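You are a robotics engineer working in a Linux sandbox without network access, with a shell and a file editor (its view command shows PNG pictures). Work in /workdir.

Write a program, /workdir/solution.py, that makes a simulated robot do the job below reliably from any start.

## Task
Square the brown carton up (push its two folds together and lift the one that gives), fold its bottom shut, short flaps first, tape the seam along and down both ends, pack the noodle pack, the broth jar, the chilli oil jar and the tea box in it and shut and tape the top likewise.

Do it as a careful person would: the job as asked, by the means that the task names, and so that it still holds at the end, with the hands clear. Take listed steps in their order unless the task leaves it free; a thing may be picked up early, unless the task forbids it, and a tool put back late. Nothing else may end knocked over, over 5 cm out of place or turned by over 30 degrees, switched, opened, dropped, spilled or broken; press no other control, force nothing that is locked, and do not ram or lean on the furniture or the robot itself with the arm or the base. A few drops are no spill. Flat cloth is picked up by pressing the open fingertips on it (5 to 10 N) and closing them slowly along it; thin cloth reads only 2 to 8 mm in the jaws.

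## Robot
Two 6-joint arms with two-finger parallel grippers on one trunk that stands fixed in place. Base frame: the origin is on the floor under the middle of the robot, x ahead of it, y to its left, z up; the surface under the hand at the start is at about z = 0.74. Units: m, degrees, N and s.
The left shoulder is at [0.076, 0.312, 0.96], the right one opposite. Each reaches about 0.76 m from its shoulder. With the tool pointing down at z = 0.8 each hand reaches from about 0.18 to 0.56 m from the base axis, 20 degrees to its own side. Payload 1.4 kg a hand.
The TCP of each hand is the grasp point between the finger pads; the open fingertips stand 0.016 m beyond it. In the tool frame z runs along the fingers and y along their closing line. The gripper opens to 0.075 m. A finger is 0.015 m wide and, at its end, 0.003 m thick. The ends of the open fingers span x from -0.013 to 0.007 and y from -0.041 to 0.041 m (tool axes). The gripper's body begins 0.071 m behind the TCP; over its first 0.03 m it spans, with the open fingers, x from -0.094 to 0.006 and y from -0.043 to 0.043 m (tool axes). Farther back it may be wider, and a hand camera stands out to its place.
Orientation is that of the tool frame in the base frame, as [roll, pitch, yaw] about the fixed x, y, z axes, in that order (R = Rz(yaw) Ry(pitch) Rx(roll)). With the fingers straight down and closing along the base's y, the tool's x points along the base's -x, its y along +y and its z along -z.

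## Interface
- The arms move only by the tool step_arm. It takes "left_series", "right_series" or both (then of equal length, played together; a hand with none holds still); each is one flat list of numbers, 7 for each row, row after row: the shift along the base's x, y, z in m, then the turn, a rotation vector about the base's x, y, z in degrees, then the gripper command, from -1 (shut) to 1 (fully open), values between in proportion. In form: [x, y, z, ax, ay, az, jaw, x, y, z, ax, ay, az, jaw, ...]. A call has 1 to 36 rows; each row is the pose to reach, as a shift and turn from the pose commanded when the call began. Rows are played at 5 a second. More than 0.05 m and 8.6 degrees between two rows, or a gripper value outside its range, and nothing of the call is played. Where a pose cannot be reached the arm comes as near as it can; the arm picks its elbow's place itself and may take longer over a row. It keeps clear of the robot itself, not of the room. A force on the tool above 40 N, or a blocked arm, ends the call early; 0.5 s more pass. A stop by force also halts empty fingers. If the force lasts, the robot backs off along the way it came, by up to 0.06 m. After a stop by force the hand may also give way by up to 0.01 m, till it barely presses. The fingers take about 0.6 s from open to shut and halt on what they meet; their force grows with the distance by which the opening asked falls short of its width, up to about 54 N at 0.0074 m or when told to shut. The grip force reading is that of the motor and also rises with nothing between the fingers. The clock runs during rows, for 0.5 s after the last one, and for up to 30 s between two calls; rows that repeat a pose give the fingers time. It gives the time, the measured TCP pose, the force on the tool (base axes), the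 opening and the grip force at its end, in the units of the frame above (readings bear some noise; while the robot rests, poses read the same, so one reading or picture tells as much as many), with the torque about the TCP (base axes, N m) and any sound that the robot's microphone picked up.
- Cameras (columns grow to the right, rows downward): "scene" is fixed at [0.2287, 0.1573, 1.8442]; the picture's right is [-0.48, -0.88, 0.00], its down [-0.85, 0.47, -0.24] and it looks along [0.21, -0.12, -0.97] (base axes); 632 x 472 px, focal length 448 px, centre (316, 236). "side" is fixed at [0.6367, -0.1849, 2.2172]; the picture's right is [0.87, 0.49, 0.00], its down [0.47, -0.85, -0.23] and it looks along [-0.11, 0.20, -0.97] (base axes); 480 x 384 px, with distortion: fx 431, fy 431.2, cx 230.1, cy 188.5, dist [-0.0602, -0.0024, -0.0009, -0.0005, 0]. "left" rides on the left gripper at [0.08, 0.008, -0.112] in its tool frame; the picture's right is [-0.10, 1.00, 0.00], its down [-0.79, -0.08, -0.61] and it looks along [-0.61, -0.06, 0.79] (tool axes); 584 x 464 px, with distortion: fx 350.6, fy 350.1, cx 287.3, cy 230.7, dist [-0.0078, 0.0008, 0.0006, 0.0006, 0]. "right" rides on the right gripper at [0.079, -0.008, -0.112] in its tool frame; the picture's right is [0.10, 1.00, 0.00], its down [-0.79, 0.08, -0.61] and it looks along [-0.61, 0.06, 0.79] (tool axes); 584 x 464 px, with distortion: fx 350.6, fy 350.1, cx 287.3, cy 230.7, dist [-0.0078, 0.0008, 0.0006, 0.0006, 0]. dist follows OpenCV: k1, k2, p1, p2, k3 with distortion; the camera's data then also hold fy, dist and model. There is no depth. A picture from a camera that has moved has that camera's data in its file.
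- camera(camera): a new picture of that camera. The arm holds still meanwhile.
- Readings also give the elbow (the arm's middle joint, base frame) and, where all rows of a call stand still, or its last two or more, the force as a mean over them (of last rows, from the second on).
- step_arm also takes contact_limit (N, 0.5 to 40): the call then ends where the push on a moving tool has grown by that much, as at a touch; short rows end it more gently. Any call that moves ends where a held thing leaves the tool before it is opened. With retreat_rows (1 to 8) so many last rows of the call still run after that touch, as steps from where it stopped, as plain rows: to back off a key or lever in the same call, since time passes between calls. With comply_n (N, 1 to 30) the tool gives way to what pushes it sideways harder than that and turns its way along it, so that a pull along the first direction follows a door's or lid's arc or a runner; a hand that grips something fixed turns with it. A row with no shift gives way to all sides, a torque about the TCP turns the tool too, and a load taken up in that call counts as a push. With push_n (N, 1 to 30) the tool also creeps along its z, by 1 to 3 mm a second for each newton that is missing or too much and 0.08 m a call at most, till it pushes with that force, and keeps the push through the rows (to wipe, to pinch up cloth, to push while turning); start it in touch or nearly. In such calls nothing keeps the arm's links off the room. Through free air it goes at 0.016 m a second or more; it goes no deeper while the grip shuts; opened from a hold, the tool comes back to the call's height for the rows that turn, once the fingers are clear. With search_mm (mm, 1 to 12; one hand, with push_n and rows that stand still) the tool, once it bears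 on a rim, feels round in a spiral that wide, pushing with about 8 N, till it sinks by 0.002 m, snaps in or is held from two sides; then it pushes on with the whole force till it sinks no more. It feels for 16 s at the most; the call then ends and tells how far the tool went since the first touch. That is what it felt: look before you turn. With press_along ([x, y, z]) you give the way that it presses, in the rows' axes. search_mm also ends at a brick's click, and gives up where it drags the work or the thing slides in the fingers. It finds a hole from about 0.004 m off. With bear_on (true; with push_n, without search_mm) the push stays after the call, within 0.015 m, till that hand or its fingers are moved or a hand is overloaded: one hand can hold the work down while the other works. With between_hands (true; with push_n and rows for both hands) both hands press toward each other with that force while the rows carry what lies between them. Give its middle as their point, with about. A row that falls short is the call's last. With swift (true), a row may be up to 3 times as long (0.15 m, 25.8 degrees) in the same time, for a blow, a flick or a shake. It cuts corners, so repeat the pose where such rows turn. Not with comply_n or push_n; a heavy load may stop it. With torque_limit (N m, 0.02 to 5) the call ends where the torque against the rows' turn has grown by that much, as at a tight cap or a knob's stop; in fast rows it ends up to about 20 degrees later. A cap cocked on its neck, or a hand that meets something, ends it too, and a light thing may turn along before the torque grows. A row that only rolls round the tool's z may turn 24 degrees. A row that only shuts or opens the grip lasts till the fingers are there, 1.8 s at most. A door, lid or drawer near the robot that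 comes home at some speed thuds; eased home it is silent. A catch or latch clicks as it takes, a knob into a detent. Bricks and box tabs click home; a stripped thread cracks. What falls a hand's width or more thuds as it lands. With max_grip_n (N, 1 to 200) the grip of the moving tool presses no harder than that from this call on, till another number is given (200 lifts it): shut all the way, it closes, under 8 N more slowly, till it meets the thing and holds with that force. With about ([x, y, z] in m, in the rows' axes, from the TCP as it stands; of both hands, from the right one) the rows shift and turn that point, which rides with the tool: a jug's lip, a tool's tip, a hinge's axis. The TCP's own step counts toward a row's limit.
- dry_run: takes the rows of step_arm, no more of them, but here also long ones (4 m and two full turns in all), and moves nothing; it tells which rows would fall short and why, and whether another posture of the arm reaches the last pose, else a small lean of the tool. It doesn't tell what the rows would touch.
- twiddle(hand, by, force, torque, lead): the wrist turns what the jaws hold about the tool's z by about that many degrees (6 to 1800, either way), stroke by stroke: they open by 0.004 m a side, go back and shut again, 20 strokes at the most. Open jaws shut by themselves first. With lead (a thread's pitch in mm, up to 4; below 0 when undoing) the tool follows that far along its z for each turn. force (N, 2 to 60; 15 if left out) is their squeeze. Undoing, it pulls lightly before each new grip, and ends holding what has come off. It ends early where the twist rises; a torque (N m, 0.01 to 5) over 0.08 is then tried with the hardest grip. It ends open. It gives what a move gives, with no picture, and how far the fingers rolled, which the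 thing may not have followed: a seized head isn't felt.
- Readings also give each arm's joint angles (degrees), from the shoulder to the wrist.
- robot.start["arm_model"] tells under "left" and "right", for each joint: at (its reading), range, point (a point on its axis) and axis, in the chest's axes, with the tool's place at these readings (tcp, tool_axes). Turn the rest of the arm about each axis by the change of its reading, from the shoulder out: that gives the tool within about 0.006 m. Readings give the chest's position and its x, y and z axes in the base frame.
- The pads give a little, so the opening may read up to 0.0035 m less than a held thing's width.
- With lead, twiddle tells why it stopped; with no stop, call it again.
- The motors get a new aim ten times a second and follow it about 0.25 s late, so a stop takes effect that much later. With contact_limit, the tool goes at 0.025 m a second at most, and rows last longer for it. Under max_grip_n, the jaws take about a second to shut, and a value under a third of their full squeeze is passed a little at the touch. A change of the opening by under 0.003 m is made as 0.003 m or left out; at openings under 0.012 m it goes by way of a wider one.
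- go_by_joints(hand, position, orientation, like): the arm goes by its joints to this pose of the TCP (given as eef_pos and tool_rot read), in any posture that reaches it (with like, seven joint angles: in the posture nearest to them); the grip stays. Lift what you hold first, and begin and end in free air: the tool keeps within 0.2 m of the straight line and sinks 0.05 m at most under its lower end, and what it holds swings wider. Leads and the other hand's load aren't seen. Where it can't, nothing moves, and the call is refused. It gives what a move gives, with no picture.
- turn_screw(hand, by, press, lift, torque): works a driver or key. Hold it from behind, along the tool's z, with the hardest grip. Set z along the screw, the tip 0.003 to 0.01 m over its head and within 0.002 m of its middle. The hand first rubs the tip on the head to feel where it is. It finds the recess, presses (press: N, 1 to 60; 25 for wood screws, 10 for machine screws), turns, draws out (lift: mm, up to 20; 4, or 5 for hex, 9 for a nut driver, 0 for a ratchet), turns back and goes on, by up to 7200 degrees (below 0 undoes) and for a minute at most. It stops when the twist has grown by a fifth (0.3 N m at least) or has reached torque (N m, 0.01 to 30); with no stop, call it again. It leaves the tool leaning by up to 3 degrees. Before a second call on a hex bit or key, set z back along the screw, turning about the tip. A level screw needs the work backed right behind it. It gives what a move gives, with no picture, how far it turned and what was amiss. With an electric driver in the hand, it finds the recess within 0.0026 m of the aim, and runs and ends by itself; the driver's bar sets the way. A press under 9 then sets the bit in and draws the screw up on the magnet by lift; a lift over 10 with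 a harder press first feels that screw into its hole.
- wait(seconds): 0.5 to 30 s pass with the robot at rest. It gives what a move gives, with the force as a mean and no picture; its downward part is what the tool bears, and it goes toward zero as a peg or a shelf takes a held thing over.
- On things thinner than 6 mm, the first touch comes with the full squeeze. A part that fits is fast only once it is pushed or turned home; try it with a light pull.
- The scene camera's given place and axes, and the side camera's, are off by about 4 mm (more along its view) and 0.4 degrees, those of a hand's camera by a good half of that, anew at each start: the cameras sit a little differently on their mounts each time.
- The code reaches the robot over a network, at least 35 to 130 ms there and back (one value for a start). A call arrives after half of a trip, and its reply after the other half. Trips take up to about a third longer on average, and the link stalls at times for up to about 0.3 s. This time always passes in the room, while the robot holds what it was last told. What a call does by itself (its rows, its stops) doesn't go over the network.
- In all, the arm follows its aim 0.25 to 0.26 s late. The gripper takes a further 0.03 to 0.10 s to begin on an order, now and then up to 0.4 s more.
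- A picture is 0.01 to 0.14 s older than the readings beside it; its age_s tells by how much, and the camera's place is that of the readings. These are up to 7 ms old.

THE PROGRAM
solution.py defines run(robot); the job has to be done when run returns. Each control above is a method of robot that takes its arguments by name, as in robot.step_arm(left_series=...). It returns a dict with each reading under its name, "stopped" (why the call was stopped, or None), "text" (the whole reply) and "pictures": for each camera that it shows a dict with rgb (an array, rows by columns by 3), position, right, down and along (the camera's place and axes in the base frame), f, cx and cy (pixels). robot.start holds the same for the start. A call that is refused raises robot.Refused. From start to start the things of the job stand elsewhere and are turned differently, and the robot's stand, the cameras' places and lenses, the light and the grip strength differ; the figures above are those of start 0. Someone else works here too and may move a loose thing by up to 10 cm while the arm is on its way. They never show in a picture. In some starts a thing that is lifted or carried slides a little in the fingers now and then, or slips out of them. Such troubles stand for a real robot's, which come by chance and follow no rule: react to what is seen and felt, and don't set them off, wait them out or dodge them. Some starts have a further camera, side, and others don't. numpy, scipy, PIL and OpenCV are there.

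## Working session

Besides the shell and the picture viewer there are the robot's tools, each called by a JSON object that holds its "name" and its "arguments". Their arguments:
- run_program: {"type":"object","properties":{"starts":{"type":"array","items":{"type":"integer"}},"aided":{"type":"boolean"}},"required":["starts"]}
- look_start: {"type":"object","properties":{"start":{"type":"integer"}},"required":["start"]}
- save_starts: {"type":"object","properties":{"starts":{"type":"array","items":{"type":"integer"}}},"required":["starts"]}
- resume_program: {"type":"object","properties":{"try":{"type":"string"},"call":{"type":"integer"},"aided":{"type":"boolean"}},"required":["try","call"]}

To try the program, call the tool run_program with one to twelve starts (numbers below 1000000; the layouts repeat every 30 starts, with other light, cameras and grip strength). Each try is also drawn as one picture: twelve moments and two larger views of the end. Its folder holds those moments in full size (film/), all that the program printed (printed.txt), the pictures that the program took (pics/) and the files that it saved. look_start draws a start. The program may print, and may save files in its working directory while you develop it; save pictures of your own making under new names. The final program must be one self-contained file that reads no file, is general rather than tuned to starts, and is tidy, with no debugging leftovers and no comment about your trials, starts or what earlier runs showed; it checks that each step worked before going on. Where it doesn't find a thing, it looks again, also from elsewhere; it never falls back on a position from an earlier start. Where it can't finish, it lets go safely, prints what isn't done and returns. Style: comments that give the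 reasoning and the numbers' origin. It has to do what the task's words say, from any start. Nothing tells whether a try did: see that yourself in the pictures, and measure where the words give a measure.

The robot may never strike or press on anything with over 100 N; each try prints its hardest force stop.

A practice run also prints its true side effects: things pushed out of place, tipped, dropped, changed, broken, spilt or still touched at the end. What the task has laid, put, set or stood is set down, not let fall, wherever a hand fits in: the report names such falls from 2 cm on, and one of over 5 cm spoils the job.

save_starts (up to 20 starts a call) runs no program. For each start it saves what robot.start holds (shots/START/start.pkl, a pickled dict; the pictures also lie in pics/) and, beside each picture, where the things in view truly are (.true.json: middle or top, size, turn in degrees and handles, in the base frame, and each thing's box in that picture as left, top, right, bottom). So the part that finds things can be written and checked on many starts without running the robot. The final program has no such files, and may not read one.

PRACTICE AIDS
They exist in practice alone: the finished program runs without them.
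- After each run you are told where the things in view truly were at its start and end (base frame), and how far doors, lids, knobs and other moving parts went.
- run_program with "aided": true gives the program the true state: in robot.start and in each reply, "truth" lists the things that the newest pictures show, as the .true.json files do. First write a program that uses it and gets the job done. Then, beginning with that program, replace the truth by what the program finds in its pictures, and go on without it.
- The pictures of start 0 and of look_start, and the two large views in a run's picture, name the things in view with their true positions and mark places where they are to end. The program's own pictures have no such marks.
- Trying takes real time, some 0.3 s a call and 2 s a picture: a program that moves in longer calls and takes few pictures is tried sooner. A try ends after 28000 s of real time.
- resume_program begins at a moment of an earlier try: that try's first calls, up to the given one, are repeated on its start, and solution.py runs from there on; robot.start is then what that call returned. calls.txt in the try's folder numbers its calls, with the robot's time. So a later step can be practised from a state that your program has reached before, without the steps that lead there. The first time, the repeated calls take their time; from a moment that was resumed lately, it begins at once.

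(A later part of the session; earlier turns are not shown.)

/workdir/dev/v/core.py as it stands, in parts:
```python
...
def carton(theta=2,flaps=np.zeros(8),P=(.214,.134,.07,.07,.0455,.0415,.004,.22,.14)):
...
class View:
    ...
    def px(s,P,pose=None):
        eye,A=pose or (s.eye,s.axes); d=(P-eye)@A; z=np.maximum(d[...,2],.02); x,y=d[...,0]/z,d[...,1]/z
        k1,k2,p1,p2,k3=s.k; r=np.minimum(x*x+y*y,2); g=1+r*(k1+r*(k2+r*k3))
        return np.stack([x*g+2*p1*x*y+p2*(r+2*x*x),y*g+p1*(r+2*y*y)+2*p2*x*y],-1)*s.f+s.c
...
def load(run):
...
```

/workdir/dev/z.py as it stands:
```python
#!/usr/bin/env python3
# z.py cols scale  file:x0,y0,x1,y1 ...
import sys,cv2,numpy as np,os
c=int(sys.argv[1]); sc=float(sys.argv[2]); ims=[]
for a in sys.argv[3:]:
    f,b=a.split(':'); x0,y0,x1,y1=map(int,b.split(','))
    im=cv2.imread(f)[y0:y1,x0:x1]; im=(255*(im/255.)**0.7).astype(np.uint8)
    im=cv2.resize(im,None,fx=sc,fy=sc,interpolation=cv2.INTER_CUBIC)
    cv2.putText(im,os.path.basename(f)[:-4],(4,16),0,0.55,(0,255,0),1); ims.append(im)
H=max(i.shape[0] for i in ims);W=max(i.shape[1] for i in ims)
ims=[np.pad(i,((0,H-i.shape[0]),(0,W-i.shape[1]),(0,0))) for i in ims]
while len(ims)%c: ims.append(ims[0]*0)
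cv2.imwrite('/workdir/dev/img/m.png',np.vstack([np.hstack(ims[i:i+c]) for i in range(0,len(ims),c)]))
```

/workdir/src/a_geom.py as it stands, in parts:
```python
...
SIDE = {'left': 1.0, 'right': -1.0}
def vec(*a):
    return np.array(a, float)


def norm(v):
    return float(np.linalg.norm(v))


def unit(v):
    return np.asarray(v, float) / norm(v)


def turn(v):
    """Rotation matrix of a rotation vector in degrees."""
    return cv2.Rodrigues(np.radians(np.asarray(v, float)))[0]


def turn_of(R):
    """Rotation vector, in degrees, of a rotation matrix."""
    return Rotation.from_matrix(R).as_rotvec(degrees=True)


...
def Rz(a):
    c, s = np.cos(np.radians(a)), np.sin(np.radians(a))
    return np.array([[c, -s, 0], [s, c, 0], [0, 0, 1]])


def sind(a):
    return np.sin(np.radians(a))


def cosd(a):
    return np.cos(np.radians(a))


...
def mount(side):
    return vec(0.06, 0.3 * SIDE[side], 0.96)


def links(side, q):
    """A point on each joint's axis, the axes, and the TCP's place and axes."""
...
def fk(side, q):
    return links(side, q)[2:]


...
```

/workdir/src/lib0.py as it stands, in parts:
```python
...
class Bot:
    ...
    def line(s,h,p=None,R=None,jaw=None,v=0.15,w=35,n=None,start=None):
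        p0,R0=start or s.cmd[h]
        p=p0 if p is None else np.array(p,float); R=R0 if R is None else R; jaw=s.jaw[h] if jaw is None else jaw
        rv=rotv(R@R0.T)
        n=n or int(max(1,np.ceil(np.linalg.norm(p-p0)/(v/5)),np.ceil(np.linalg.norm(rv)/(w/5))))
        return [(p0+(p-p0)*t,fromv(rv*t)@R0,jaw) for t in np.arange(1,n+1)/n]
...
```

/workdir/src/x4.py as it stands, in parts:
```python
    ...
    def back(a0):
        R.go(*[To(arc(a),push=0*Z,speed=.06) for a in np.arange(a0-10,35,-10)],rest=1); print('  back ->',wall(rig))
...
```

View /workdir/dev/img/m.png

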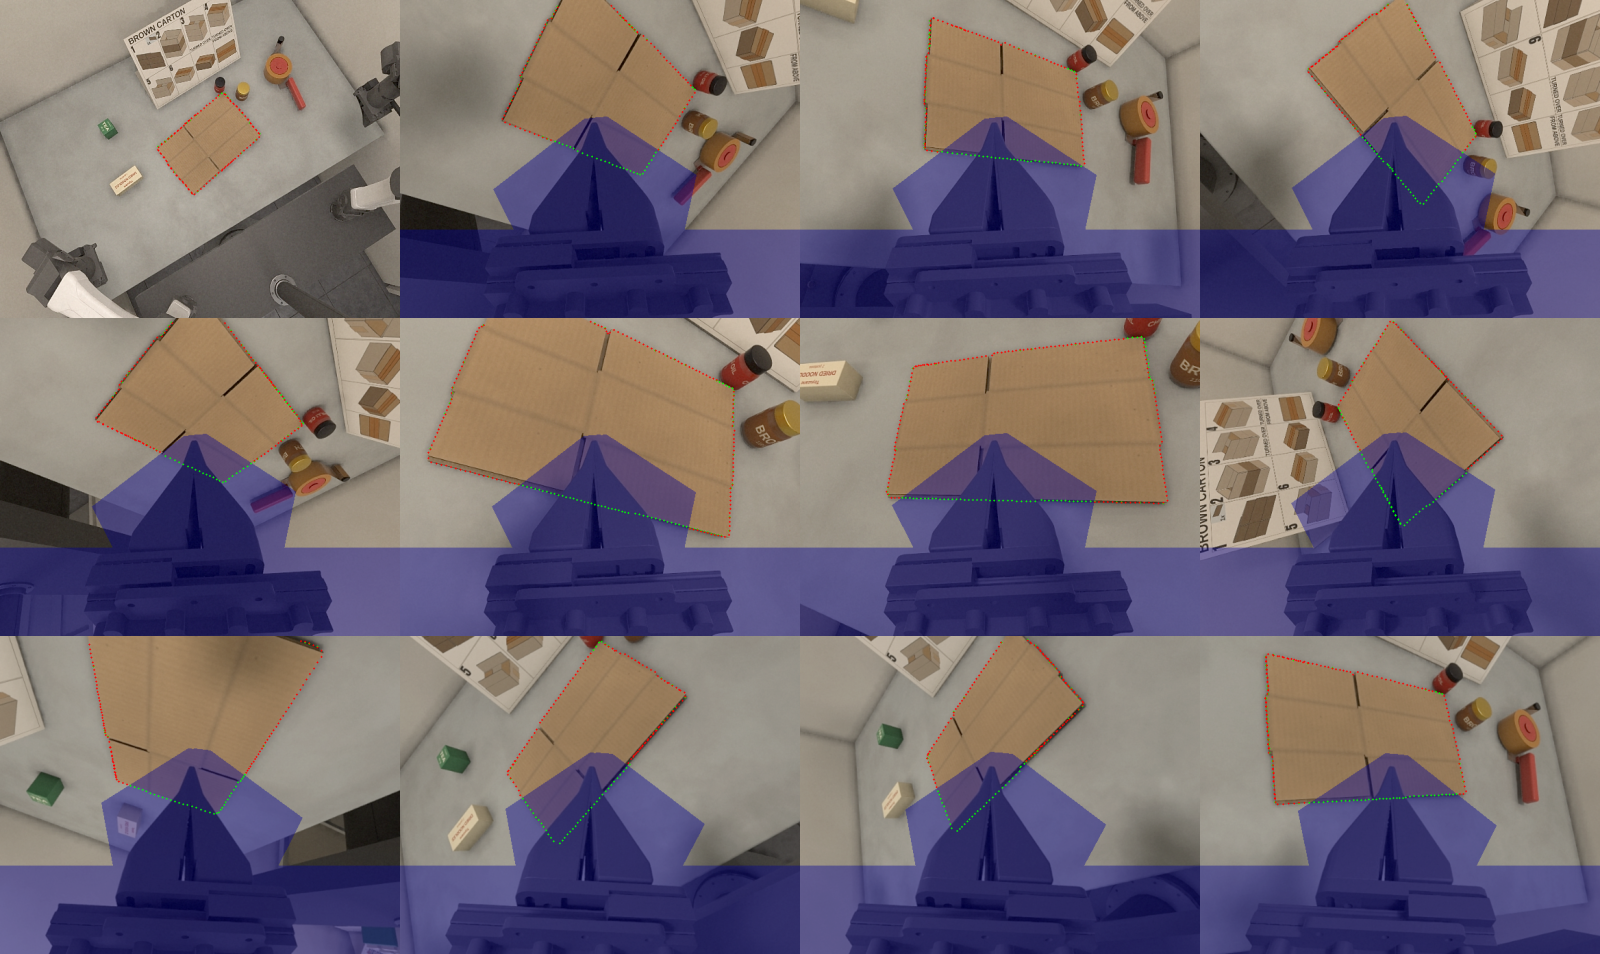

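```bash
cd /workdir && cat > dev/v/cal2.py <<'E'
exec(open('/workdir/dev/v/core.py').read())
import sys
D=pickle.load(open('/workdir/dev/v/cal1.pkl','rb'))
def grav(side,q):
    P,A,p,R=links(side,q); hand=p+R@vec(-.04,0,-.11); ms=[(1.4,(P[1]+P[2])/2,1),(1.0,(P[2]+P[3])/2,2),(.45,(P[3]+P[4])/2,3),(.4,P[4],4),(.7,hand,5)]
    return np.array([sum(np.cross(c-P[j],-9.81*m*Z)@A[j] for m,c,k in ms if k>=j) for j in range(6)])
def fit(s,use,verbose=0):
    c,yaw,rec=D[s]; V=[]
    for r in rec:
        v=View.__new__(View); v.__dict__.update(r)
        if v.name in SIDE: v.tau=grav(v.name,v.q); V.append(v)
    base=carton().reshape(-1,3)
    for v in V:
        I,J,T,N,e=v.m; ok=abs(v.res)<1; v.P=(base[I]*(1-T)+base[J]*T)[ok]; v.N=N[ok]; v.e=e[ok]
    def pose(v,x):
        k=3+(v.name=='right')*24; dq=x[k:k+6]+use[1]*x[k+12:k+18]*v.tau+use[2]*x[k+18:k+24]*np.tanh(v.tau/.05)
        p,R=fk(v.name,v.q+dq); m=x[k+6:k+12]*use[0]
        return p+R@(v.mount[0]+m[:3]*.001),R@turn(m[3:])@v.mount[1]
    sig=np.r_[1,1,.5,np.tile(np.r_[[3]*6,2,2,2,.3,.3,.3,[.2,.2,.2,2,2,2],[1]*6],2)]
    def res(x):
        G=Rz(yaw+x[2]); return [((v.px(c+vec(x[0],x[1],0)*.001+v.P@G.T,pose(v,x))-v.e)*v.N).sum(1) for v in V]
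    f=lambda x:np.r_[np.concatenate(res(x))/4,x/sig]
    x=least_squares(f,np.zeros(51)).x; r=res(x)
    print(s,use,'rms L %.2f R %.2f'%tuple(np.sqrt(np.mean(np.concatenate([a for a,v in zip(r,V) if v.name==n])**2)) for n in SIDE),np.round(x[:3],1))
    if verbose:
        for k in (3,27): print('   off',np.round(x[k:k+6],2),'cam',np.round(x[k+6:k+12],1),'sag',np.round(x[k+12:k+18],2),'lash',np.round(x[k+18:k+24],2))
        print('  ',np.round([np.sqrt(np.mean(a**2)) for a in r],1))
for s in D:
    for use in ((0,0,0),(1,0,0),(1,1,0),(1,1,1)): fit(s,use,use[1])
E
time python3 dev/v/cal2.py
```

```text
0 (0, 0, 0) rms L 2.00 R 2.69 [-7.3 -0.8  0.5]
0 (1, 0, 0) rms L 0.96 R 1.18 [-4.3  2.3  0.2]
0 (1, 1, 0) rms L 0.89 R 1.00 [-4.6 -0.6 -0.1]
   off [ 0.14  0.11  0.08  2.03  0.84 -1.79] cam [-1.3 -0.1  1.3 -0.5  0.   0. ] sag [ 0.   -0.02 -0.03  0.25  0.53  0.28] lash [ 0. -0.  0. -0.  0. -0.]
   off [-0.68 -1.15  0.51  0.67 -0.76  2.11] cam [ 2.   3.5  2.7  0.2  0.3 -0.2] sag [ 0.    0.06  0.14  0.17  1.   -0.16] lash [0. 0. 0. 0. 0. 0.]
   [0.7 0.6 0.5 0.6 1.  1.3 0.8 0.8 1.3 0.9 1.  0.7 1.6 0.6 0.9 1.7 0.7 0.8 0.9 0.8 0.7 0.8 1. ]
0 (1, 1, 1) rms L 0.80 R 0.68 [-3.8  0.3 -0.1]
   off [ 0.01 -0.17  0.23  1.92  0.84 -1.85] cam [-2.1 -0.3  1.9 -0.5  0.   0. ] sag [ 0.   -0.01 -0.03  0.27 -0.58  0.01] lash [ 0.   -0.02  0.03  0.05  0.32  0.04]
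   off [-0.67 -0.62  0.28  0.88 -0.74  2.  ] cam [ 0.9  3.1  2.5  0.1  0.3 -0.1] sag [-0.    0.02  0.07  0.07 -0.77 -0.05] lash [-0.    0.27  0.03  0.06  0.37 -0.25]
   [0.7 0.5 0.5 0.8 1.  1.1 0.7 0.8 0.8 1.  0.7 0.6 0.9 0.8 0.6 0.6 0.6 0.9 0.4 0.7 0.7 0.6 0.8]
7 (0, 0, 0) rms L 1.62 R 2.10 [ 0.7 11.1  1.6]
7 (1, 0, 0) rms L 1.34 R 1.30 [-1.5  8.1  1.6]
7 (1, 1, 0) rms L 0.99 R 0.88 [-2.1  2.4  1. ]
   off [-1.21  0.56 -0.53  2.43  0.95 -0.34] cam [-1.5 -0.9  4.1  0.  -0.3  0. ] sag [ 0.   -0.03  0.07  0.2  -1.58 -0.15] lash [-0. -0. -0.  0.  0. -0.]
   off [-0.19 -1.48  1.31 -3.13 -1.6   0.53] cam [ 1.4  0.8 -2.4 -0.1 -0.6 -0. ] sag [ 0.    0.14  0.04  0.46  0.75 -0.07] lash [0. 0. 0. 0. 0. 0.]
   [0.8 0.6 1.2 1.7 0.9 0.7 1.  0.7 1.4 1.3 0.8 0.6 0.7 0.9 0.8 1.  0.5 1.5 0.7 0.6]
7 (1, 1, 1) rms L 0.98 R 0.71 [-1.9  2.6  1. ]
   off [-1.22  0.48 -0.47  2.4   0.95 -0.39] cam [-1.1 -1.   4.1 -0.  -0.3  0. ] sag [ 0.   -0.03  0.06  0.23 -1.84 -0.01] lash [-0.    0.05 -0.05  0.02  0.09 -0.07]
   off [-0.22 -1.14  1.33 -3.   -1.86  0.7 ] cam [ 1.8  1.6 -3.   0.2 -0.4 -0.1] sag [ 0.    0.09 -0.04  0.74 -0.27 -0.03] lash [-0.    0.3   0.15 -0.16  0.1  -0.16]
   [0.7 0.5 1.2 1.7 0.9 0.7 0.9 0.9 1.4 1.2 0.8 0.5 0.4 0.8 0.8 0.8 0.2 1.1 0.6 0.6]
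13 (0, 0, 0) rms L 2.16 R 1.22 [-13.8   7.2   1. ]
13 (1, 0, 0) rms L 1.42 R 1.23 [-12.4   5.3   0.4]
13 (1, 1, 0) rms L 1.21 R 0.91 [-6.7  1.9  0.3]
   off [-0.53  1.33 -0.71  4.19  1.57  0.34] cam [-2.2  0.6 10.3 -0.4 -0.1 -0. ] sag [ 0.   -0.1  -0.1   0.25 -0.97 -0.87] lash [-0.  0.  0. -0. -0. -0.]
   off [-0.33 -0.2   0.18  1.7  -0.54 -2.51] cam [-0.   1.5  3.6  0.2 -0.  -0.1] sag [-0.    0.02 -0.    0.66  1.05  0.39] lash [0. 0. 0. 0. 0. 0.]
   [1.3 1.  1.3 0.9 1.2 0.9 0.6 1.3 1.1 1.5 1.3 1.9 0.8 1.1 1.  0.7 0.8 1.  0.9 1.1 0.8 1.  0.8 0.7]
13 (1, 1, 1) rms L 1.05 R 0.83 [-6.1  1.6  0.2]
   off [-0.52  1.45 -1.24  4.11  1.61  0.31] cam [-3.2  0.9 10.5 -0.4 -0.1 -0.1] sag [ 0.   -0.14  0.06 -0.76 -1.3  -0.05] lash [-0.    0.05 -0.14  0.31  0.   -0.23]
   off [-0.37 -0.33  0.08  1.76 -0.51 -2.58] cam [-1.   0.9  3.8  0.1  0.1 -0.1] sag [-0.    0.02 -0.    0.89  0.37  0.03] lash [ 0.    0.14  0.01 -0.12  0.2   0.09]
   [0.6 0.9 0.3 0.6 1.2 0.7 0.8 1.4 1.1 1.2 1.1 1.8 0.7 1.2 0.9 0.6 0.7 0.9 0.6 0.8 0.7 1.2 0.7 0.7]
real	0m11.614s
user	0m20.247s
sys	0m0.100s
```

```bash
cd /workdir && cat > dev/v/cal3.py <<'E'
exec(open('/workdir/dev/v/cal2.py').read().split('def fit')[0])
def prep(s):
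    c,yaw,rec=D[s]; V=[]
    for r in rec:
        v=View.__new__(View); v.__dict__.update(r)
        if v.name in SIDE: v.tau=grav(v.name,v.q); V.append(v)
    base=carton().reshape(-1,3)
    for v in V:
        I,J,T,N,e=v.m; ok=abs(v.res)<1; v.P=(base[I]*(1-T)+base[J]*T)[ok]; v.N=N[ok]; v.e=e[ok]
        G=Rz(yaw); W=c+v.P@G.T; r=lambda pose,W=W:((v.px(W,pose)-v.e)*v.N).sum(1)
        # linearise in a world twist of the camera, about the free fit
        e0,A0=v.pose; v.r0=r(v.pose); v.J=np.column_stack([(r((e0+np.eye(6)[i,:3]*.001,turn(np.eye(6)[i,3:]*.1)@A0))-v.r0)*(1 if i<3 else 10) for i in range(6)])
        Q,Rr=np.linalg.qr(v.J); v.Rr=Rr/np.sqrt(len(v.r0)); v.b=Q.T@v.r0/np.sqrt(len(v.r0))
    return c,yaw,V
def twist(p,a,eye): return np.r_[np.cross(np.radians(a),eye-p)*1000,a]
def cols(v,c):
    P,A,p,R=links(v.name,v.q); eye=v.eye; n=v.name[0]; C={}
    for i in range(2): C[f'x{i}']=(np.r_[-np.eye(3)[i],0,0,0],.4)
    C['yaw']=(twist(c,-Z,eye),.4)
    for j in range(6):
        t=twist(P[j],A[j],eye); C[f'{n}off{j}']=(t,3); C[f'{n}sag{j}']=(t*v.tau[j],.3 if j<3 else 2); C[f'{n}lash{j}']=(t*np.tanh(v.tau[j]/.03),1)
        C[f'{n}gain{j}']=(t*(v.q[j]-vec(20,20,100,40,90,0)[j])/100,2)
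        C[f'{n}sin{j}']=(t*sind(v.q[j]),1); C[f'{n}cos{j}']=(t*cosd(v.q[j]),1)
    for i in range(3):
        C[f'{n}camp{i}']=(np.r_[R[:,i],0,0,0],2.5); C[f'{n}camr{i}']=(np.r_[0,0,0,R[:,i]],.3); C[f'{n}basep{i}']=(np.r_[np.eye(3)[i],0,0,0],5); C[f'{n}baser{i}']=(twist(P[0],np.eye(3)[i],eye),1)
    for j in (1,2,3): C[f'{n}len{j}']=(np.r_[unit(P[j+1]-P[j]),0,0,0],5); C[f'{n}tw{j}']=(twist(P[j],unit(P[j+1]-P[j]),eye),2)
    return C
S={s:prep(s) for s in D}
def solve(s,keys,verbose=0):
    c,yaw,V=S[s]; Cs=[cols(v,c) for v in V]; sig={k:x[1] for C in Cs for k,x in C.items() if k in('x0','x1','yaw') or any(k[1:].startswith(a) for a in keys)}; K=list(sig)
    A=[];b=[]
    for v,C in zip(V,Cs):
        M=np.column_stack([C[k][0] if k in C else np.zeros(6) for k in K]); d=np.r_[(v.pose[0]-v.eye)*1000,turn_of(v.pose[1]@v.axes.T)]
        A.append(v.Rr@M); b.append(v.Rr@d-v.b)
    x=np.linalg.lstsq(np.vstack([np.vstack(A)/.25,np.diag([1/sig[k] for k in K])]),np.r_[np.concatenate(b)/.25,np.zeros(len(K))],rcond=None)[0]
    r=np.array([norm(a@x-bb) for a,bb in zip(A,b)])
    if verbose:
        for n in 'lr': print('  ',n,' '.join(a+str(np.round([xx for k,xx in zip(K,x) if k.startswith(n+a)],2)) for a in keys))
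        print('  ',np.round(x[:3],1),np.round(r,1))
    return np.sqrt(np.mean(r**2))
if __name__=='__main__':
  B=['off','camp','camr']
  for e in ([],['sag'],['lash'],['gain'],['sin','cos'],['basep'],['baser'],['len'],['tw'],['sag','lash'],['sag','lash','gain'],['sag','lash','baser'],['sag','lash','len'],['sag','lash','tw']):
    print(e,np.round([solve(s,B+e) for s in S],2))
E
time python3 dev/v/cal3.py
```

```text
[] [2.43 1.49 1.57]
['sag'] [2.16 0.98 1.13]
['lash'] [2.26 1.15 1.32]
['gain'] [1.91 0.89 1.11]
['sin', 'cos'] [1.51 0.8  0.81]
['basep'] [2.31 0.96 0.99]
['baser'] [2.41 1.36 1.46]
['len'] [2.32 1.   1.04]
['tw'] [2.24 1.46 1.53]
['sag', 'lash'] [1.81 0.89 0.99]
['sag', 'lash', 'gain'] [1.6  0.77 0.78]
['sag', 'lash', 'baser'] [1.79 0.75 0.77]
['sag', 'lash', 'len'] [1.58 0.77 0.78]
['sag', 'lash', 'tw'] [1.52 0.85 0.97]
real	0m0.986s
user	0m1.256s
sys	0m0.056s
```

```bash
cd /workdir && cat > dev/v/cal4.py <<'E'
exec(open('/workdir/dev/v/cal3.py').read().split("if __name__")[0])
S[0][2].pop()
B=['off','camp','camr']
for e in ([],['sag'],['lash'],['gain'],['sin','cos'],['basep'],['baser'],['len'],['tw'],['sag','lash'],['sag','lash','gain'],['sag','lash','baser'],['sag','lash','len'],['sag','lash','basep'],['sag','lash','basep','baser'],['sag','lash','sin','cos'],['sag','lash','gain','basep','baser','len','tw']):
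    print(e,np.round([solve(s,B+e) for s in S],2))
for s in S: solve(s,B+['sag','lash','gain','basep','baser','len','tw'],1)
E
time python3 dev/v/cal4.py
```

```text
[] [1.05 1.49 1.57]
['sag'] [0.97 0.98 1.13]
['lash'] [0.84 1.15 1.32]
['gain'] [0.87 0.89 1.11]
['sin', 'cos'] [0.7  0.8  0.81]
['basep'] [0.94 0.96 0.99]
['baser'] [1.02 1.36 1.46]
['len'] [0.95 1.   1.04]
['tw'] [1.01 1.46 1.53]
['sag', 'lash'] [0.74 0.89 0.99]
['sag', 'lash', 'gain'] [0.65 0.77 0.78]
['sag', 'lash', 'baser'] [0.69 0.75 0.77]
['sag', 'lash', 'len'] [0.67 0.77 0.78]
['sag', 'lash', 'basep'] [0.6  0.62 0.72]
['sag', 'lash', 'basep', 'baser'] [0.57 0.53 0.53]
['sag', 'lash', 'sin', 'cos'] [0.56 0.65 0.71]
['sag', 'lash', 'gain', 'basep', 'baser', 'len', 'tw'] [0.36 0.36 0.49]
   l off[ 0.32  1.79 -0.97  1.93  0.8  -1.68] camp[-1.49  0.54 -1.24] camr[-0.29  0.02 -0.  ] sag[-0.   -0.15  0.26 -0.11  0.22 -0.02] lash[-0.    0.2  -0.11  0.12  0.33 -0.2 ] gain[-0.53  1.91 -0.4  -0.68 -0.3  -0.21] basep[ 7.96  2.05 -0.3 ] baser[-0.82 -0.43 -0.04] len[-1.53  2.11 -2.67] tw[-0.12  0.18 -0.06]
   r off[-0.25 -0.51  0.65  0.92 -0.81  2.24] camp[1.6  2.36 2.51] camr[-0.04  0.2  -0.06] sag[-0.   -0.03  0.25 -0.09 -1.59 -0.03] lash[ 0.    0.06  0.07  0.15  0.26 -0.34] gain[ 0.11  1.45 -0.44 -0.46 -1.44 -0.37] basep[ 6.65 -3.76 -1.78] baser[ 0.31 -0.74 -0.03] len[2.05 4.26 0.53] tw[ 0.3  -0.2   0.32]
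   [-0.1  0.  -0.1] [0.3 0.3 0.2 0.4 0.4 0.6 0.2 0.2 0.4 0.3 0.3 0.5 0.5 0.5 0.3 0.2 0.2 0.4 0.4 0.1 0.3 0.3]
   l off[-0.    2.06 -0.02  1.78  0.88 -0.09] camp[ 0.84 -0.89 -0.65] camr[ 0.11 -0.29  0.03] sag[ 0.   -0.12  0.16  0.47 -1.47 -0.06] lash[-0.    0.23 -0.    0.41  0.13 -0.41] gain[-0.16  1.87 -0.18  0.02 -1.47 -0.26] basep[14.08 -2.38  1.89] baser[-0.99 -0.92  0.  ] len[-2.01  0.2  -0.71] tw[ 0.22 -0.04  0.05]
   r off[ 0.13  0.88 -0.9  -2.04 -1.55  1.24] camp[ 1.82 -0.19  0.26] camr[ 0.13 -0.36  0.02] sag[-0.    0.    0.17 -0.1   1.69 -0.07] lash[ 0.    0.54 -0.1  -0.2  -0.03 -0.57] gain[ 0.01 -0.45 -0.07 -1.22 -0.32 -0.57] basep[-2.78 -4.84 -2.98] baser[ 0.31 -1.23  0.01] len[-0.3  -3.6  -0.28] tw[-0.12  0.23 -0.07]
   [-0.1  0.   0.3] [0.4 0.4 0.3 0.3 0.4 0.5 0.3 0.4 0.7 0.4 0.3 0.3 0.3 0.4 0.2 0.4 0.3 0.3 0.2 0.1]
   l off[ 0.11 -0.16  0.13  3.74  1.67  0.7 ] camp[-2.74  1.08  6.23] camr[-0.28  0.12 -0.04] sag[0.   0.01 0.1  0.29 1.41 0.09] lash[-0.    0.05  0.01  0.16 -0.    0.35] gain[ 0.09  0.17 -0.01  0.21  0.05  0.09] basep[13.58 -3.71 -0.39] baser[ 0.36 -0.85 -0.01] len[1.42 0.67 0.83] tw[-0.02 -0.04 -0.01]
   r off[-0.41 -0.05  0.62  1.75 -0.67 -2.2 ] camp[0.56 1.47 2.61] camr[ 0.14 -0.08 -0.06] sag[-0.    0.01 -0.09  0.72  1.54  0.02] lash[-0.    0.13  0.07 -0.1   0.06  0.09] gain[ 0.3  -0.27 -0.25 -0.17  0.3  -0.17] basep[ 6.31  2.61 -1.49] baser[-0.55 -0.71 -0.05] len[ 0.31 -1.95 -0.05] tw[ 0.01 -0.04 -0.  ]
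   [-0.1  0.   0. ] [0.7 0.4 0.3 0.4 0.4 0.7 0.3 0.4 0.6 0.6 0.3 0.4 0.6 0.6 0.6 0.3 0.5 0.6 0.6 0.5 0.1 0.3 0.7 0.4]
real	0m1.302s
user	0m1.772s
sys	0m0.071s
```

```bash
cd /workdir && sed -i "s/0,0,0\],5); C\[f'{n}baser/0,0,0],15); C[f'{n}baser/; s/0,0,0\],2.5)/0,0,0],6)/" dev/v/cal3.py && cat > dev/v/cal4.py <<'E'
exec(open('/workdir/dev/v/cal3.py').read().split("if __name__")[0])
S[0][2].pop()
B=['off','camp','camr','basep']
for e in ([],['sag'],['lash'],['gain'],['sin','cos'],['baser'],['len'],['tw'],['baser','lash'],['baser','sag'],['baser','gain'],['sag','lash'],['lash','gain'],['sag','lash','baser'],['lash','gain','baser'],['sag','lash','sin','cos']):
    print(e,np.round([solve(s,B+e) for s in S],2))
for s in S: solve(s,B+['lash','baser','sag'],1)
import pickle
for s in (0,7,13):
    L=pickle.load(open(f'/workdir/runs/050_start{s}/log.pkl','rb')); C=np.array([np.r_[e['chest position'],np.array(e['chest axes'])[2]] for n,nm,k,e in L if nm=='step_arm']); print(C.min(0),C.max(0))
E
time python3 dev/v/cal4.py
```

```text
[] [0.94 0.96 0.99]
['sag'] [0.79 0.76 0.8 ]
['lash'] [0.69 0.78 0.88]
['gain'] [0.76 0.72 0.9 ]
['sin', 'cos'] [0.62 0.62 0.76]
['baser'] [0.91 0.84 0.84]
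['len'] [0.89 0.83 0.89]
['tw'] [0.88 0.89 0.95]
['baser', 'lash'] [0.65 0.63 0.7 ]
['baser', 'sag'] [0.77 0.7  0.61]
['baser', 'gain'] [0.68 0.64 0.72]
['sag', 'lash'] [0.6  0.61 0.71]
['lash', 'gain'] [0.64 0.63 0.81]
['sag', 'lash', 'baser'] [0.57 0.52 0.53]
['lash', 'gain', 'baser'] [0.58 0.47 0.61]
['sag', 'lash', 'sin', 'cos'] [0.45 0.48 0.57]
   l off[ 0.34  0.14  0.43  1.84  0.86 -1.51] camp[-2.88  0.88  0.92] camr[-0.3   0.18  0.01] basep[7.94 2.34 1.83] lash[0.   0.02 0.05 0.07 0.32 0.03] baser[-0.48 -0.2  -0.04] sag[ 0.    0.01 -0.05  0.53  0.51  0.01]
   r off[-0.16 -1.16  0.66  0.75 -0.72  2.31] camp[1.73 3.36 0.61] camr[ 0.08  0.19 -0.01] basep[ 9.14 -1.47 -2.62] lash[ 0.    0.2   0.07  0.15  0.28 -0.07] baser[ 0.15 -0.65 -0.02] sag[-0.    0.07  0.15  0.06  0.73 -0.  ]
   [-0. -0.  0.] [0.5 0.2 0.4 0.5 0.8 1.1 0.4 0.5 0.3 0.6 0.5 0.7 0.9 0.8 0.4 0.4 0.6 0.6 0.4 0.4 0.4 0.5]
   l off[0.21 0.09 0.14 2.32 1.06 0.  ] camp[ 1.6  -0.19 -1.9 ] camr[ 0.22 -0.45 -0.  ] basep[17.97 -0.95  0.94] lash[-0.    0.01  0.02  0.3   0.07  0.31] baser[-0.46 -0.13 -0.02] sag[ 0.    0.05  0.11  0.09 -0.21  0.02]
   r off[-0.18  0.94  0.2  -3.2  -1.81  1.71] camp[2.55 0.54 2.25] camr[ 0.15 -0.54  0.02] basep[-7.13 -3.6   0.98] lash[-0.    0.45  0.02 -0.19  0.01 -0.11] baser[ 0.08 -1.55 -0.02] sag[ 0.   -0.01  0.11  0.67  1.65  0.04]
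   [-0.   0.   0.1] [0.4 0.5 0.4 0.7 0.5 0.7 0.4 0.8 0.8 0.8 0.4 0.2 0.4 0.5 0.4 0.5 0.2 0.5 0.4 0.3]
   l off[ 0.16 -0.02 -0.23  3.94  1.63  0.79] camp[-3.21  1.22  5.89] camr[-0.25  0.2  -0.01] basep[13.79 -3.76 -1.12] lash[-0.    0.07 -0.03  0.15  0.02  0.24] baser[ 0.31 -0.98 -0.02] sag[-0.    0.01  0.12  0.28  1.61  0.06]
   r off[-0.33  0.24  0.31  1.63 -0.67 -2.23] camp[0.46 1.61 3.  ] camr[ 0.16 -0.05 -0.01] basep[5.45 1.72 0.11] lash[-0.    0.06  0.03 -0.03  0.08  0.38] baser[-0.36 -1.01 -0.04] sag[0.   0.01 0.   0.76 1.64 0.07]
   [-0.  0.  0.] [0.7 0.4 0.3 0.4 0.5 0.7 0.4 0.4 0.7 0.5 0.3 0.4 0.7 0.8 0.7 0.4 0.5 0.5 0.6 0.5 0.3 0.4 0.6 0.4]
[-0.0001  0.0001  0.9601  0.      0.      1.    ] [-0.0001  0.0001  0.9601  0.      0.      1.    ]
[ 0.0002 -0.      0.96    0.      0.      1.    ] [ 0.0002 -0.      0.96    0.      0.      1.    ]
[-0.      0.0001  0.96    0.      0.      1.    ] [-0.      0.0001  0.96    0.      0.      1.    ]
real	0m1.322s
user	0m1.687s
sys	0m0.074s
```

```bash
cd /workdir && cat > dev/v/tips.py <<'E'
exec(open('/workdir/dev/v/core.py').read())
ims=[];O=[]
for s in range(30):
    d=pickle.load(open(f'/workdir/shots/{s}/start.pkl','rb'))
    for n in SIDE:
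        p=d['pictures'][n]; v=View(p['rgb'],p,n,d); T,R=v.tcp; w=d[n+'_width']/2; E=[]
        for sg in(-1,1):
            u=v.px(T+R@vec(-.006,sg*(w+.0015),.016)); i,j=np.round(u).astype(int); g=np.exp(v.raw[j-20:j+20,i-16:i+16,2]); 
            bg=np.median(g[:5]); fg=np.percentile(g[-8:],15); m=np.clip((bg-g)/(bg-fg),0,1); row=m.sum(1); top=np.argmax(m.max(1)>.5)
            x=(m[top+1:top+4]**2*np.arange(32)).sum()/(m[top+1:top+4]**2).sum(); E.append(vec(x+i-16,top+j-20)-u if g[:5].std()<.08*bg else vec(np.nan,np.nan))
            if s<8: ims.append(cv2.resize(p['rgb'][j-20:j+20,i-16:i+16,::-1],None,fx=3,fy=3,interpolation=cv2.INTER_CUBIC))
        O.append(np.r_[(E[0]+E[1])/2*.44,(E[1]-E[0])[0]*.8,(E[1]-E[0])[1]])
        if s in(0,7,13): print(s,n,np.round(O[-1],1))
O=np.array(O); print('mm: lateral, image-down, nearer, roll px',np.nanmedian(O,0),1.48*np.nanmedian(abs(O-np.nanmedian(O,0)),0),np.isnan(O[:,0]).sum())
cv2.imwrite('/workdir/dev/img/m.png',np.vstack([np.hstack(ims[i:i+16]) for i in (0,16)]))
E
python3 dev/v/tips.py
```

```text
0 left [nan nan nan nan]
0 right [-2.8 -5.7  8.6  1.6]
7 left [nan nan nan nan]
7 right [nan nan nan nan]
13 left [nan nan nan nan]
13 right [nan nan nan nan]
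mm: lateral, image-down, nearer, roll px [-0.302  -6.5148  7.8159  1.1737] [1.4523 0.5031 1.3735 0.6504] 54
```

```bash
cd /workdir
cat > dev/v/cal5.py <<'E'
exec(open('/workdir/dev/v/cal3.py').read().split("if __name__")[0])
S[0][2].pop()
def cv(s,keys,ntrain):
    c,yaw,V=S[s]; Cs=[cols(v,c) for v in V]; sig={k:x[1] for C in Cs for k,x in C.items() if k in('x0','x1','yaw') or any(k[1:].startswith(a) for a in keys)}; K=list(sig)
    sig['x0']=sig['x1']=8; sig['yaw']=1
    for k in K:
        if 'camp' in k: sig[k]=3
        if 'lash' in k: sig[k]=.25
        if 'sag' in k: sig[k]=.1 if k[-1] in '012' else 1
        if 'off' in k: sig[k]=.7 if k[-1] in '012' else 3
        if 'basep' in k: sig[k]=10 if k[-1]=='0' else 4
        if 'baser' in k: sig[k]=.5
    A=[];b=[];Ms=[];ds=[]
    for v,C in zip(V,Cs):
        M=np.column_stack([C[k][0] if k in C else np.zeros(6) for k in K]); d=np.r_[(v.pose[0]-v.eye)*1000,turn_of(v.pose[1]@v.axes.T)]
        A.append(v.Rr@M); b.append(v.Rr@d-v.b); Ms.append(M); ds.append(d)
    rng=np.random.default_rng(0); E=[];T=[]
    for t in range(60):
        tr=np.concatenate([rng.permutation([i for i,v in enumerate(V) if v.name==n])[:ntrain] for n in SIDE])
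        x=np.linalg.lstsq(np.vstack([np.vstack([A[i] for i in tr])/.35,np.diag([1/sig[k] for k in K])]),np.r_[np.concatenate([b[i] for i in tr])/.35,np.zeros(len(K))],rcond=None)[0]
        for i in range(len(V)):
            if i not in tr: E.append(norm(A[i]@x-b[i]))
        T.append(x[:3])
    return f'{np.sqrt(np.mean(np.square(E))):.2f} {np.round(np.mean(T,0)[:2])}'
B=['off','camp','camr']
for n in (5,8):
  for e in ([],['basep'],['basep','lash'],['basep','sag'],['basep','sag','lash'],['basep','sag','lash','baser']):
    print(n,e,[cv(s,B+e,n) for s in S])
E
python3 dev/v/cal5.py
```

```text
5 [] ['1.84 [-6.  4.]', '2.46 [-1. 14.]', '2.16 [-14.   7.]']
5 ['basep'] ['1.99 [-4.  3.]', '2.43 [-2.  4.]', '1.95 [-7.  2.]']
5 ['basep', 'lash'] ['1.60 [-4.  2.]', '2.08 [-2.  3.]', '2.08 [-7.  2.]']
5 ['basep', 'sag'] ['2.25 [-4.  2.]', '2.31 [-2.  3.]', '1.96 [-7.  2.]']
5 ['basep', 'sag', 'lash'] ['1.81 [-4.  2.]', '2.05 [-2.  3.]', '2.03 [-7.  2.]']
5 ['basep', 'sag', 'lash', 'baser'] ['1.77 [-4.  2.]', '1.93 [-2.  3.]', '1.72 [-7.  2.]']
8 [] ['1.42 [-6.  4.]', '1.73 [-1. 16.]', '1.82 [-14.   7.]']
8 ['basep'] ['1.47 [-4.  2.]', '1.77 [-2.  3.]', '1.64 [-6.  2.]']
8 ['basep', 'lash'] ['1.28 [-4.  2.]', '1.68 [-3.  2.]', '1.77 [-6.  2.]']
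8 ['basep', 'sag'] ['1.54 [-5.  1.]', '1.59 [-3.  2.]', '1.60 [-6.  3.]']
8 ['basep', 'sag', 'lash'] ['1.36 [-5.  2.]', '1.52 [-3.  3.]', '1.63 [-6.  2.]']
8 ['basep', 'sag', 'lash', 'baser'] ['1.29 [-4.  1.]', '1.52 [-3.  3.]', '1.24 [-6.  2.]']
```

```bash
cd /workdir && cat > dev/v/grip.py <<'E'
exec(open('/workdir/dev/v/core.py').read())
# rectified side views of the gripper from scene cameras, in tool coordinates
out={0:[],1:[]}
for s in range(30):
    d=pickle.load(open(f'/workdir/shots/{s}/start.pkl','rb')); p=d['pictures']['scene']; v=View(p['rgb'],p,'scene',d)
    for n in SIDE:
        T=np.array(d[n+'_eef_pos']); R=Rotation.from_euler('xyz',d[n+'_tool_rot'],degrees=True).as_matrix(); e=R.T@(v.eye-T); u=v.px(T-.06*R[:,2])
        if (u>60).all() and u[0]<v.W-60 and u[1]<v.H-60:
            for k in (0,1): out[k].append((abs(unit(e)[k]),s,n,v,T,R,np.sign(e[k])))
ims=[]
for k in (1,0):
    for sc,s,n,v,T,R,sg in sorted(out[k],key=lambda a:-a[0])[:2]:
        a,z=np.meshgrid(np.arange(-.15,.13,.0008),np.arange(-.24,.04,.0008)); P=np.stack([a,a*0+sg*.04,z] if k else [a*0,a,z],-1)
        uv=v.px(T+P@R.T).astype(np.float32); im=cv2.remap((255*(v.rgb[:,:,::-1]/255.)**.55).astype(np.uint8),uv[...,0],uv[...,1],cv2.INTER_CUBIC)
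        for g in np.arange(-.1,.11,.05): cv2.line(im,(int((g+.15)/.0008),340),(int((g+.15)/.0008),350),(0,255,0))
        for g in np.arange(-.2,.01,.05): cv2.line(im,(0,int((g+.24)/.0008)),(10,int((g+.24)/.0008)),(0,255,0))
        print(k,round(sc,2),s,n); ims.append(im[:350,:350])
cv2.imwrite('/workdir/dev/img/a.png',np.hstack(ims))
E
python3 dev/v/grip.py; python3 dev/z.py 3 1.6 runs/050_start0/c0039_right.jpg:400,20,584,260 runs/050_start0/c0007_left.jpg:400,80,584,320 shots/7/pics/000_scene.png:400,220,632,460; python3 - <<'E'
import cv2,numpy as np
a=cv2.imread('dev/img/a.png');b=cv2.imread('dev/img/m.png'); b=np.pad(b,((0,0),(0,a.shape[1]-b.shape[1]),(0,0))); cv2.imwrite('dev/img/m.png',np.vstack([a,b]))
E
```

```text
1 0.82 25 right
1 0.82 15 right
0 0.79 29 left
0 0.62 26 left
```

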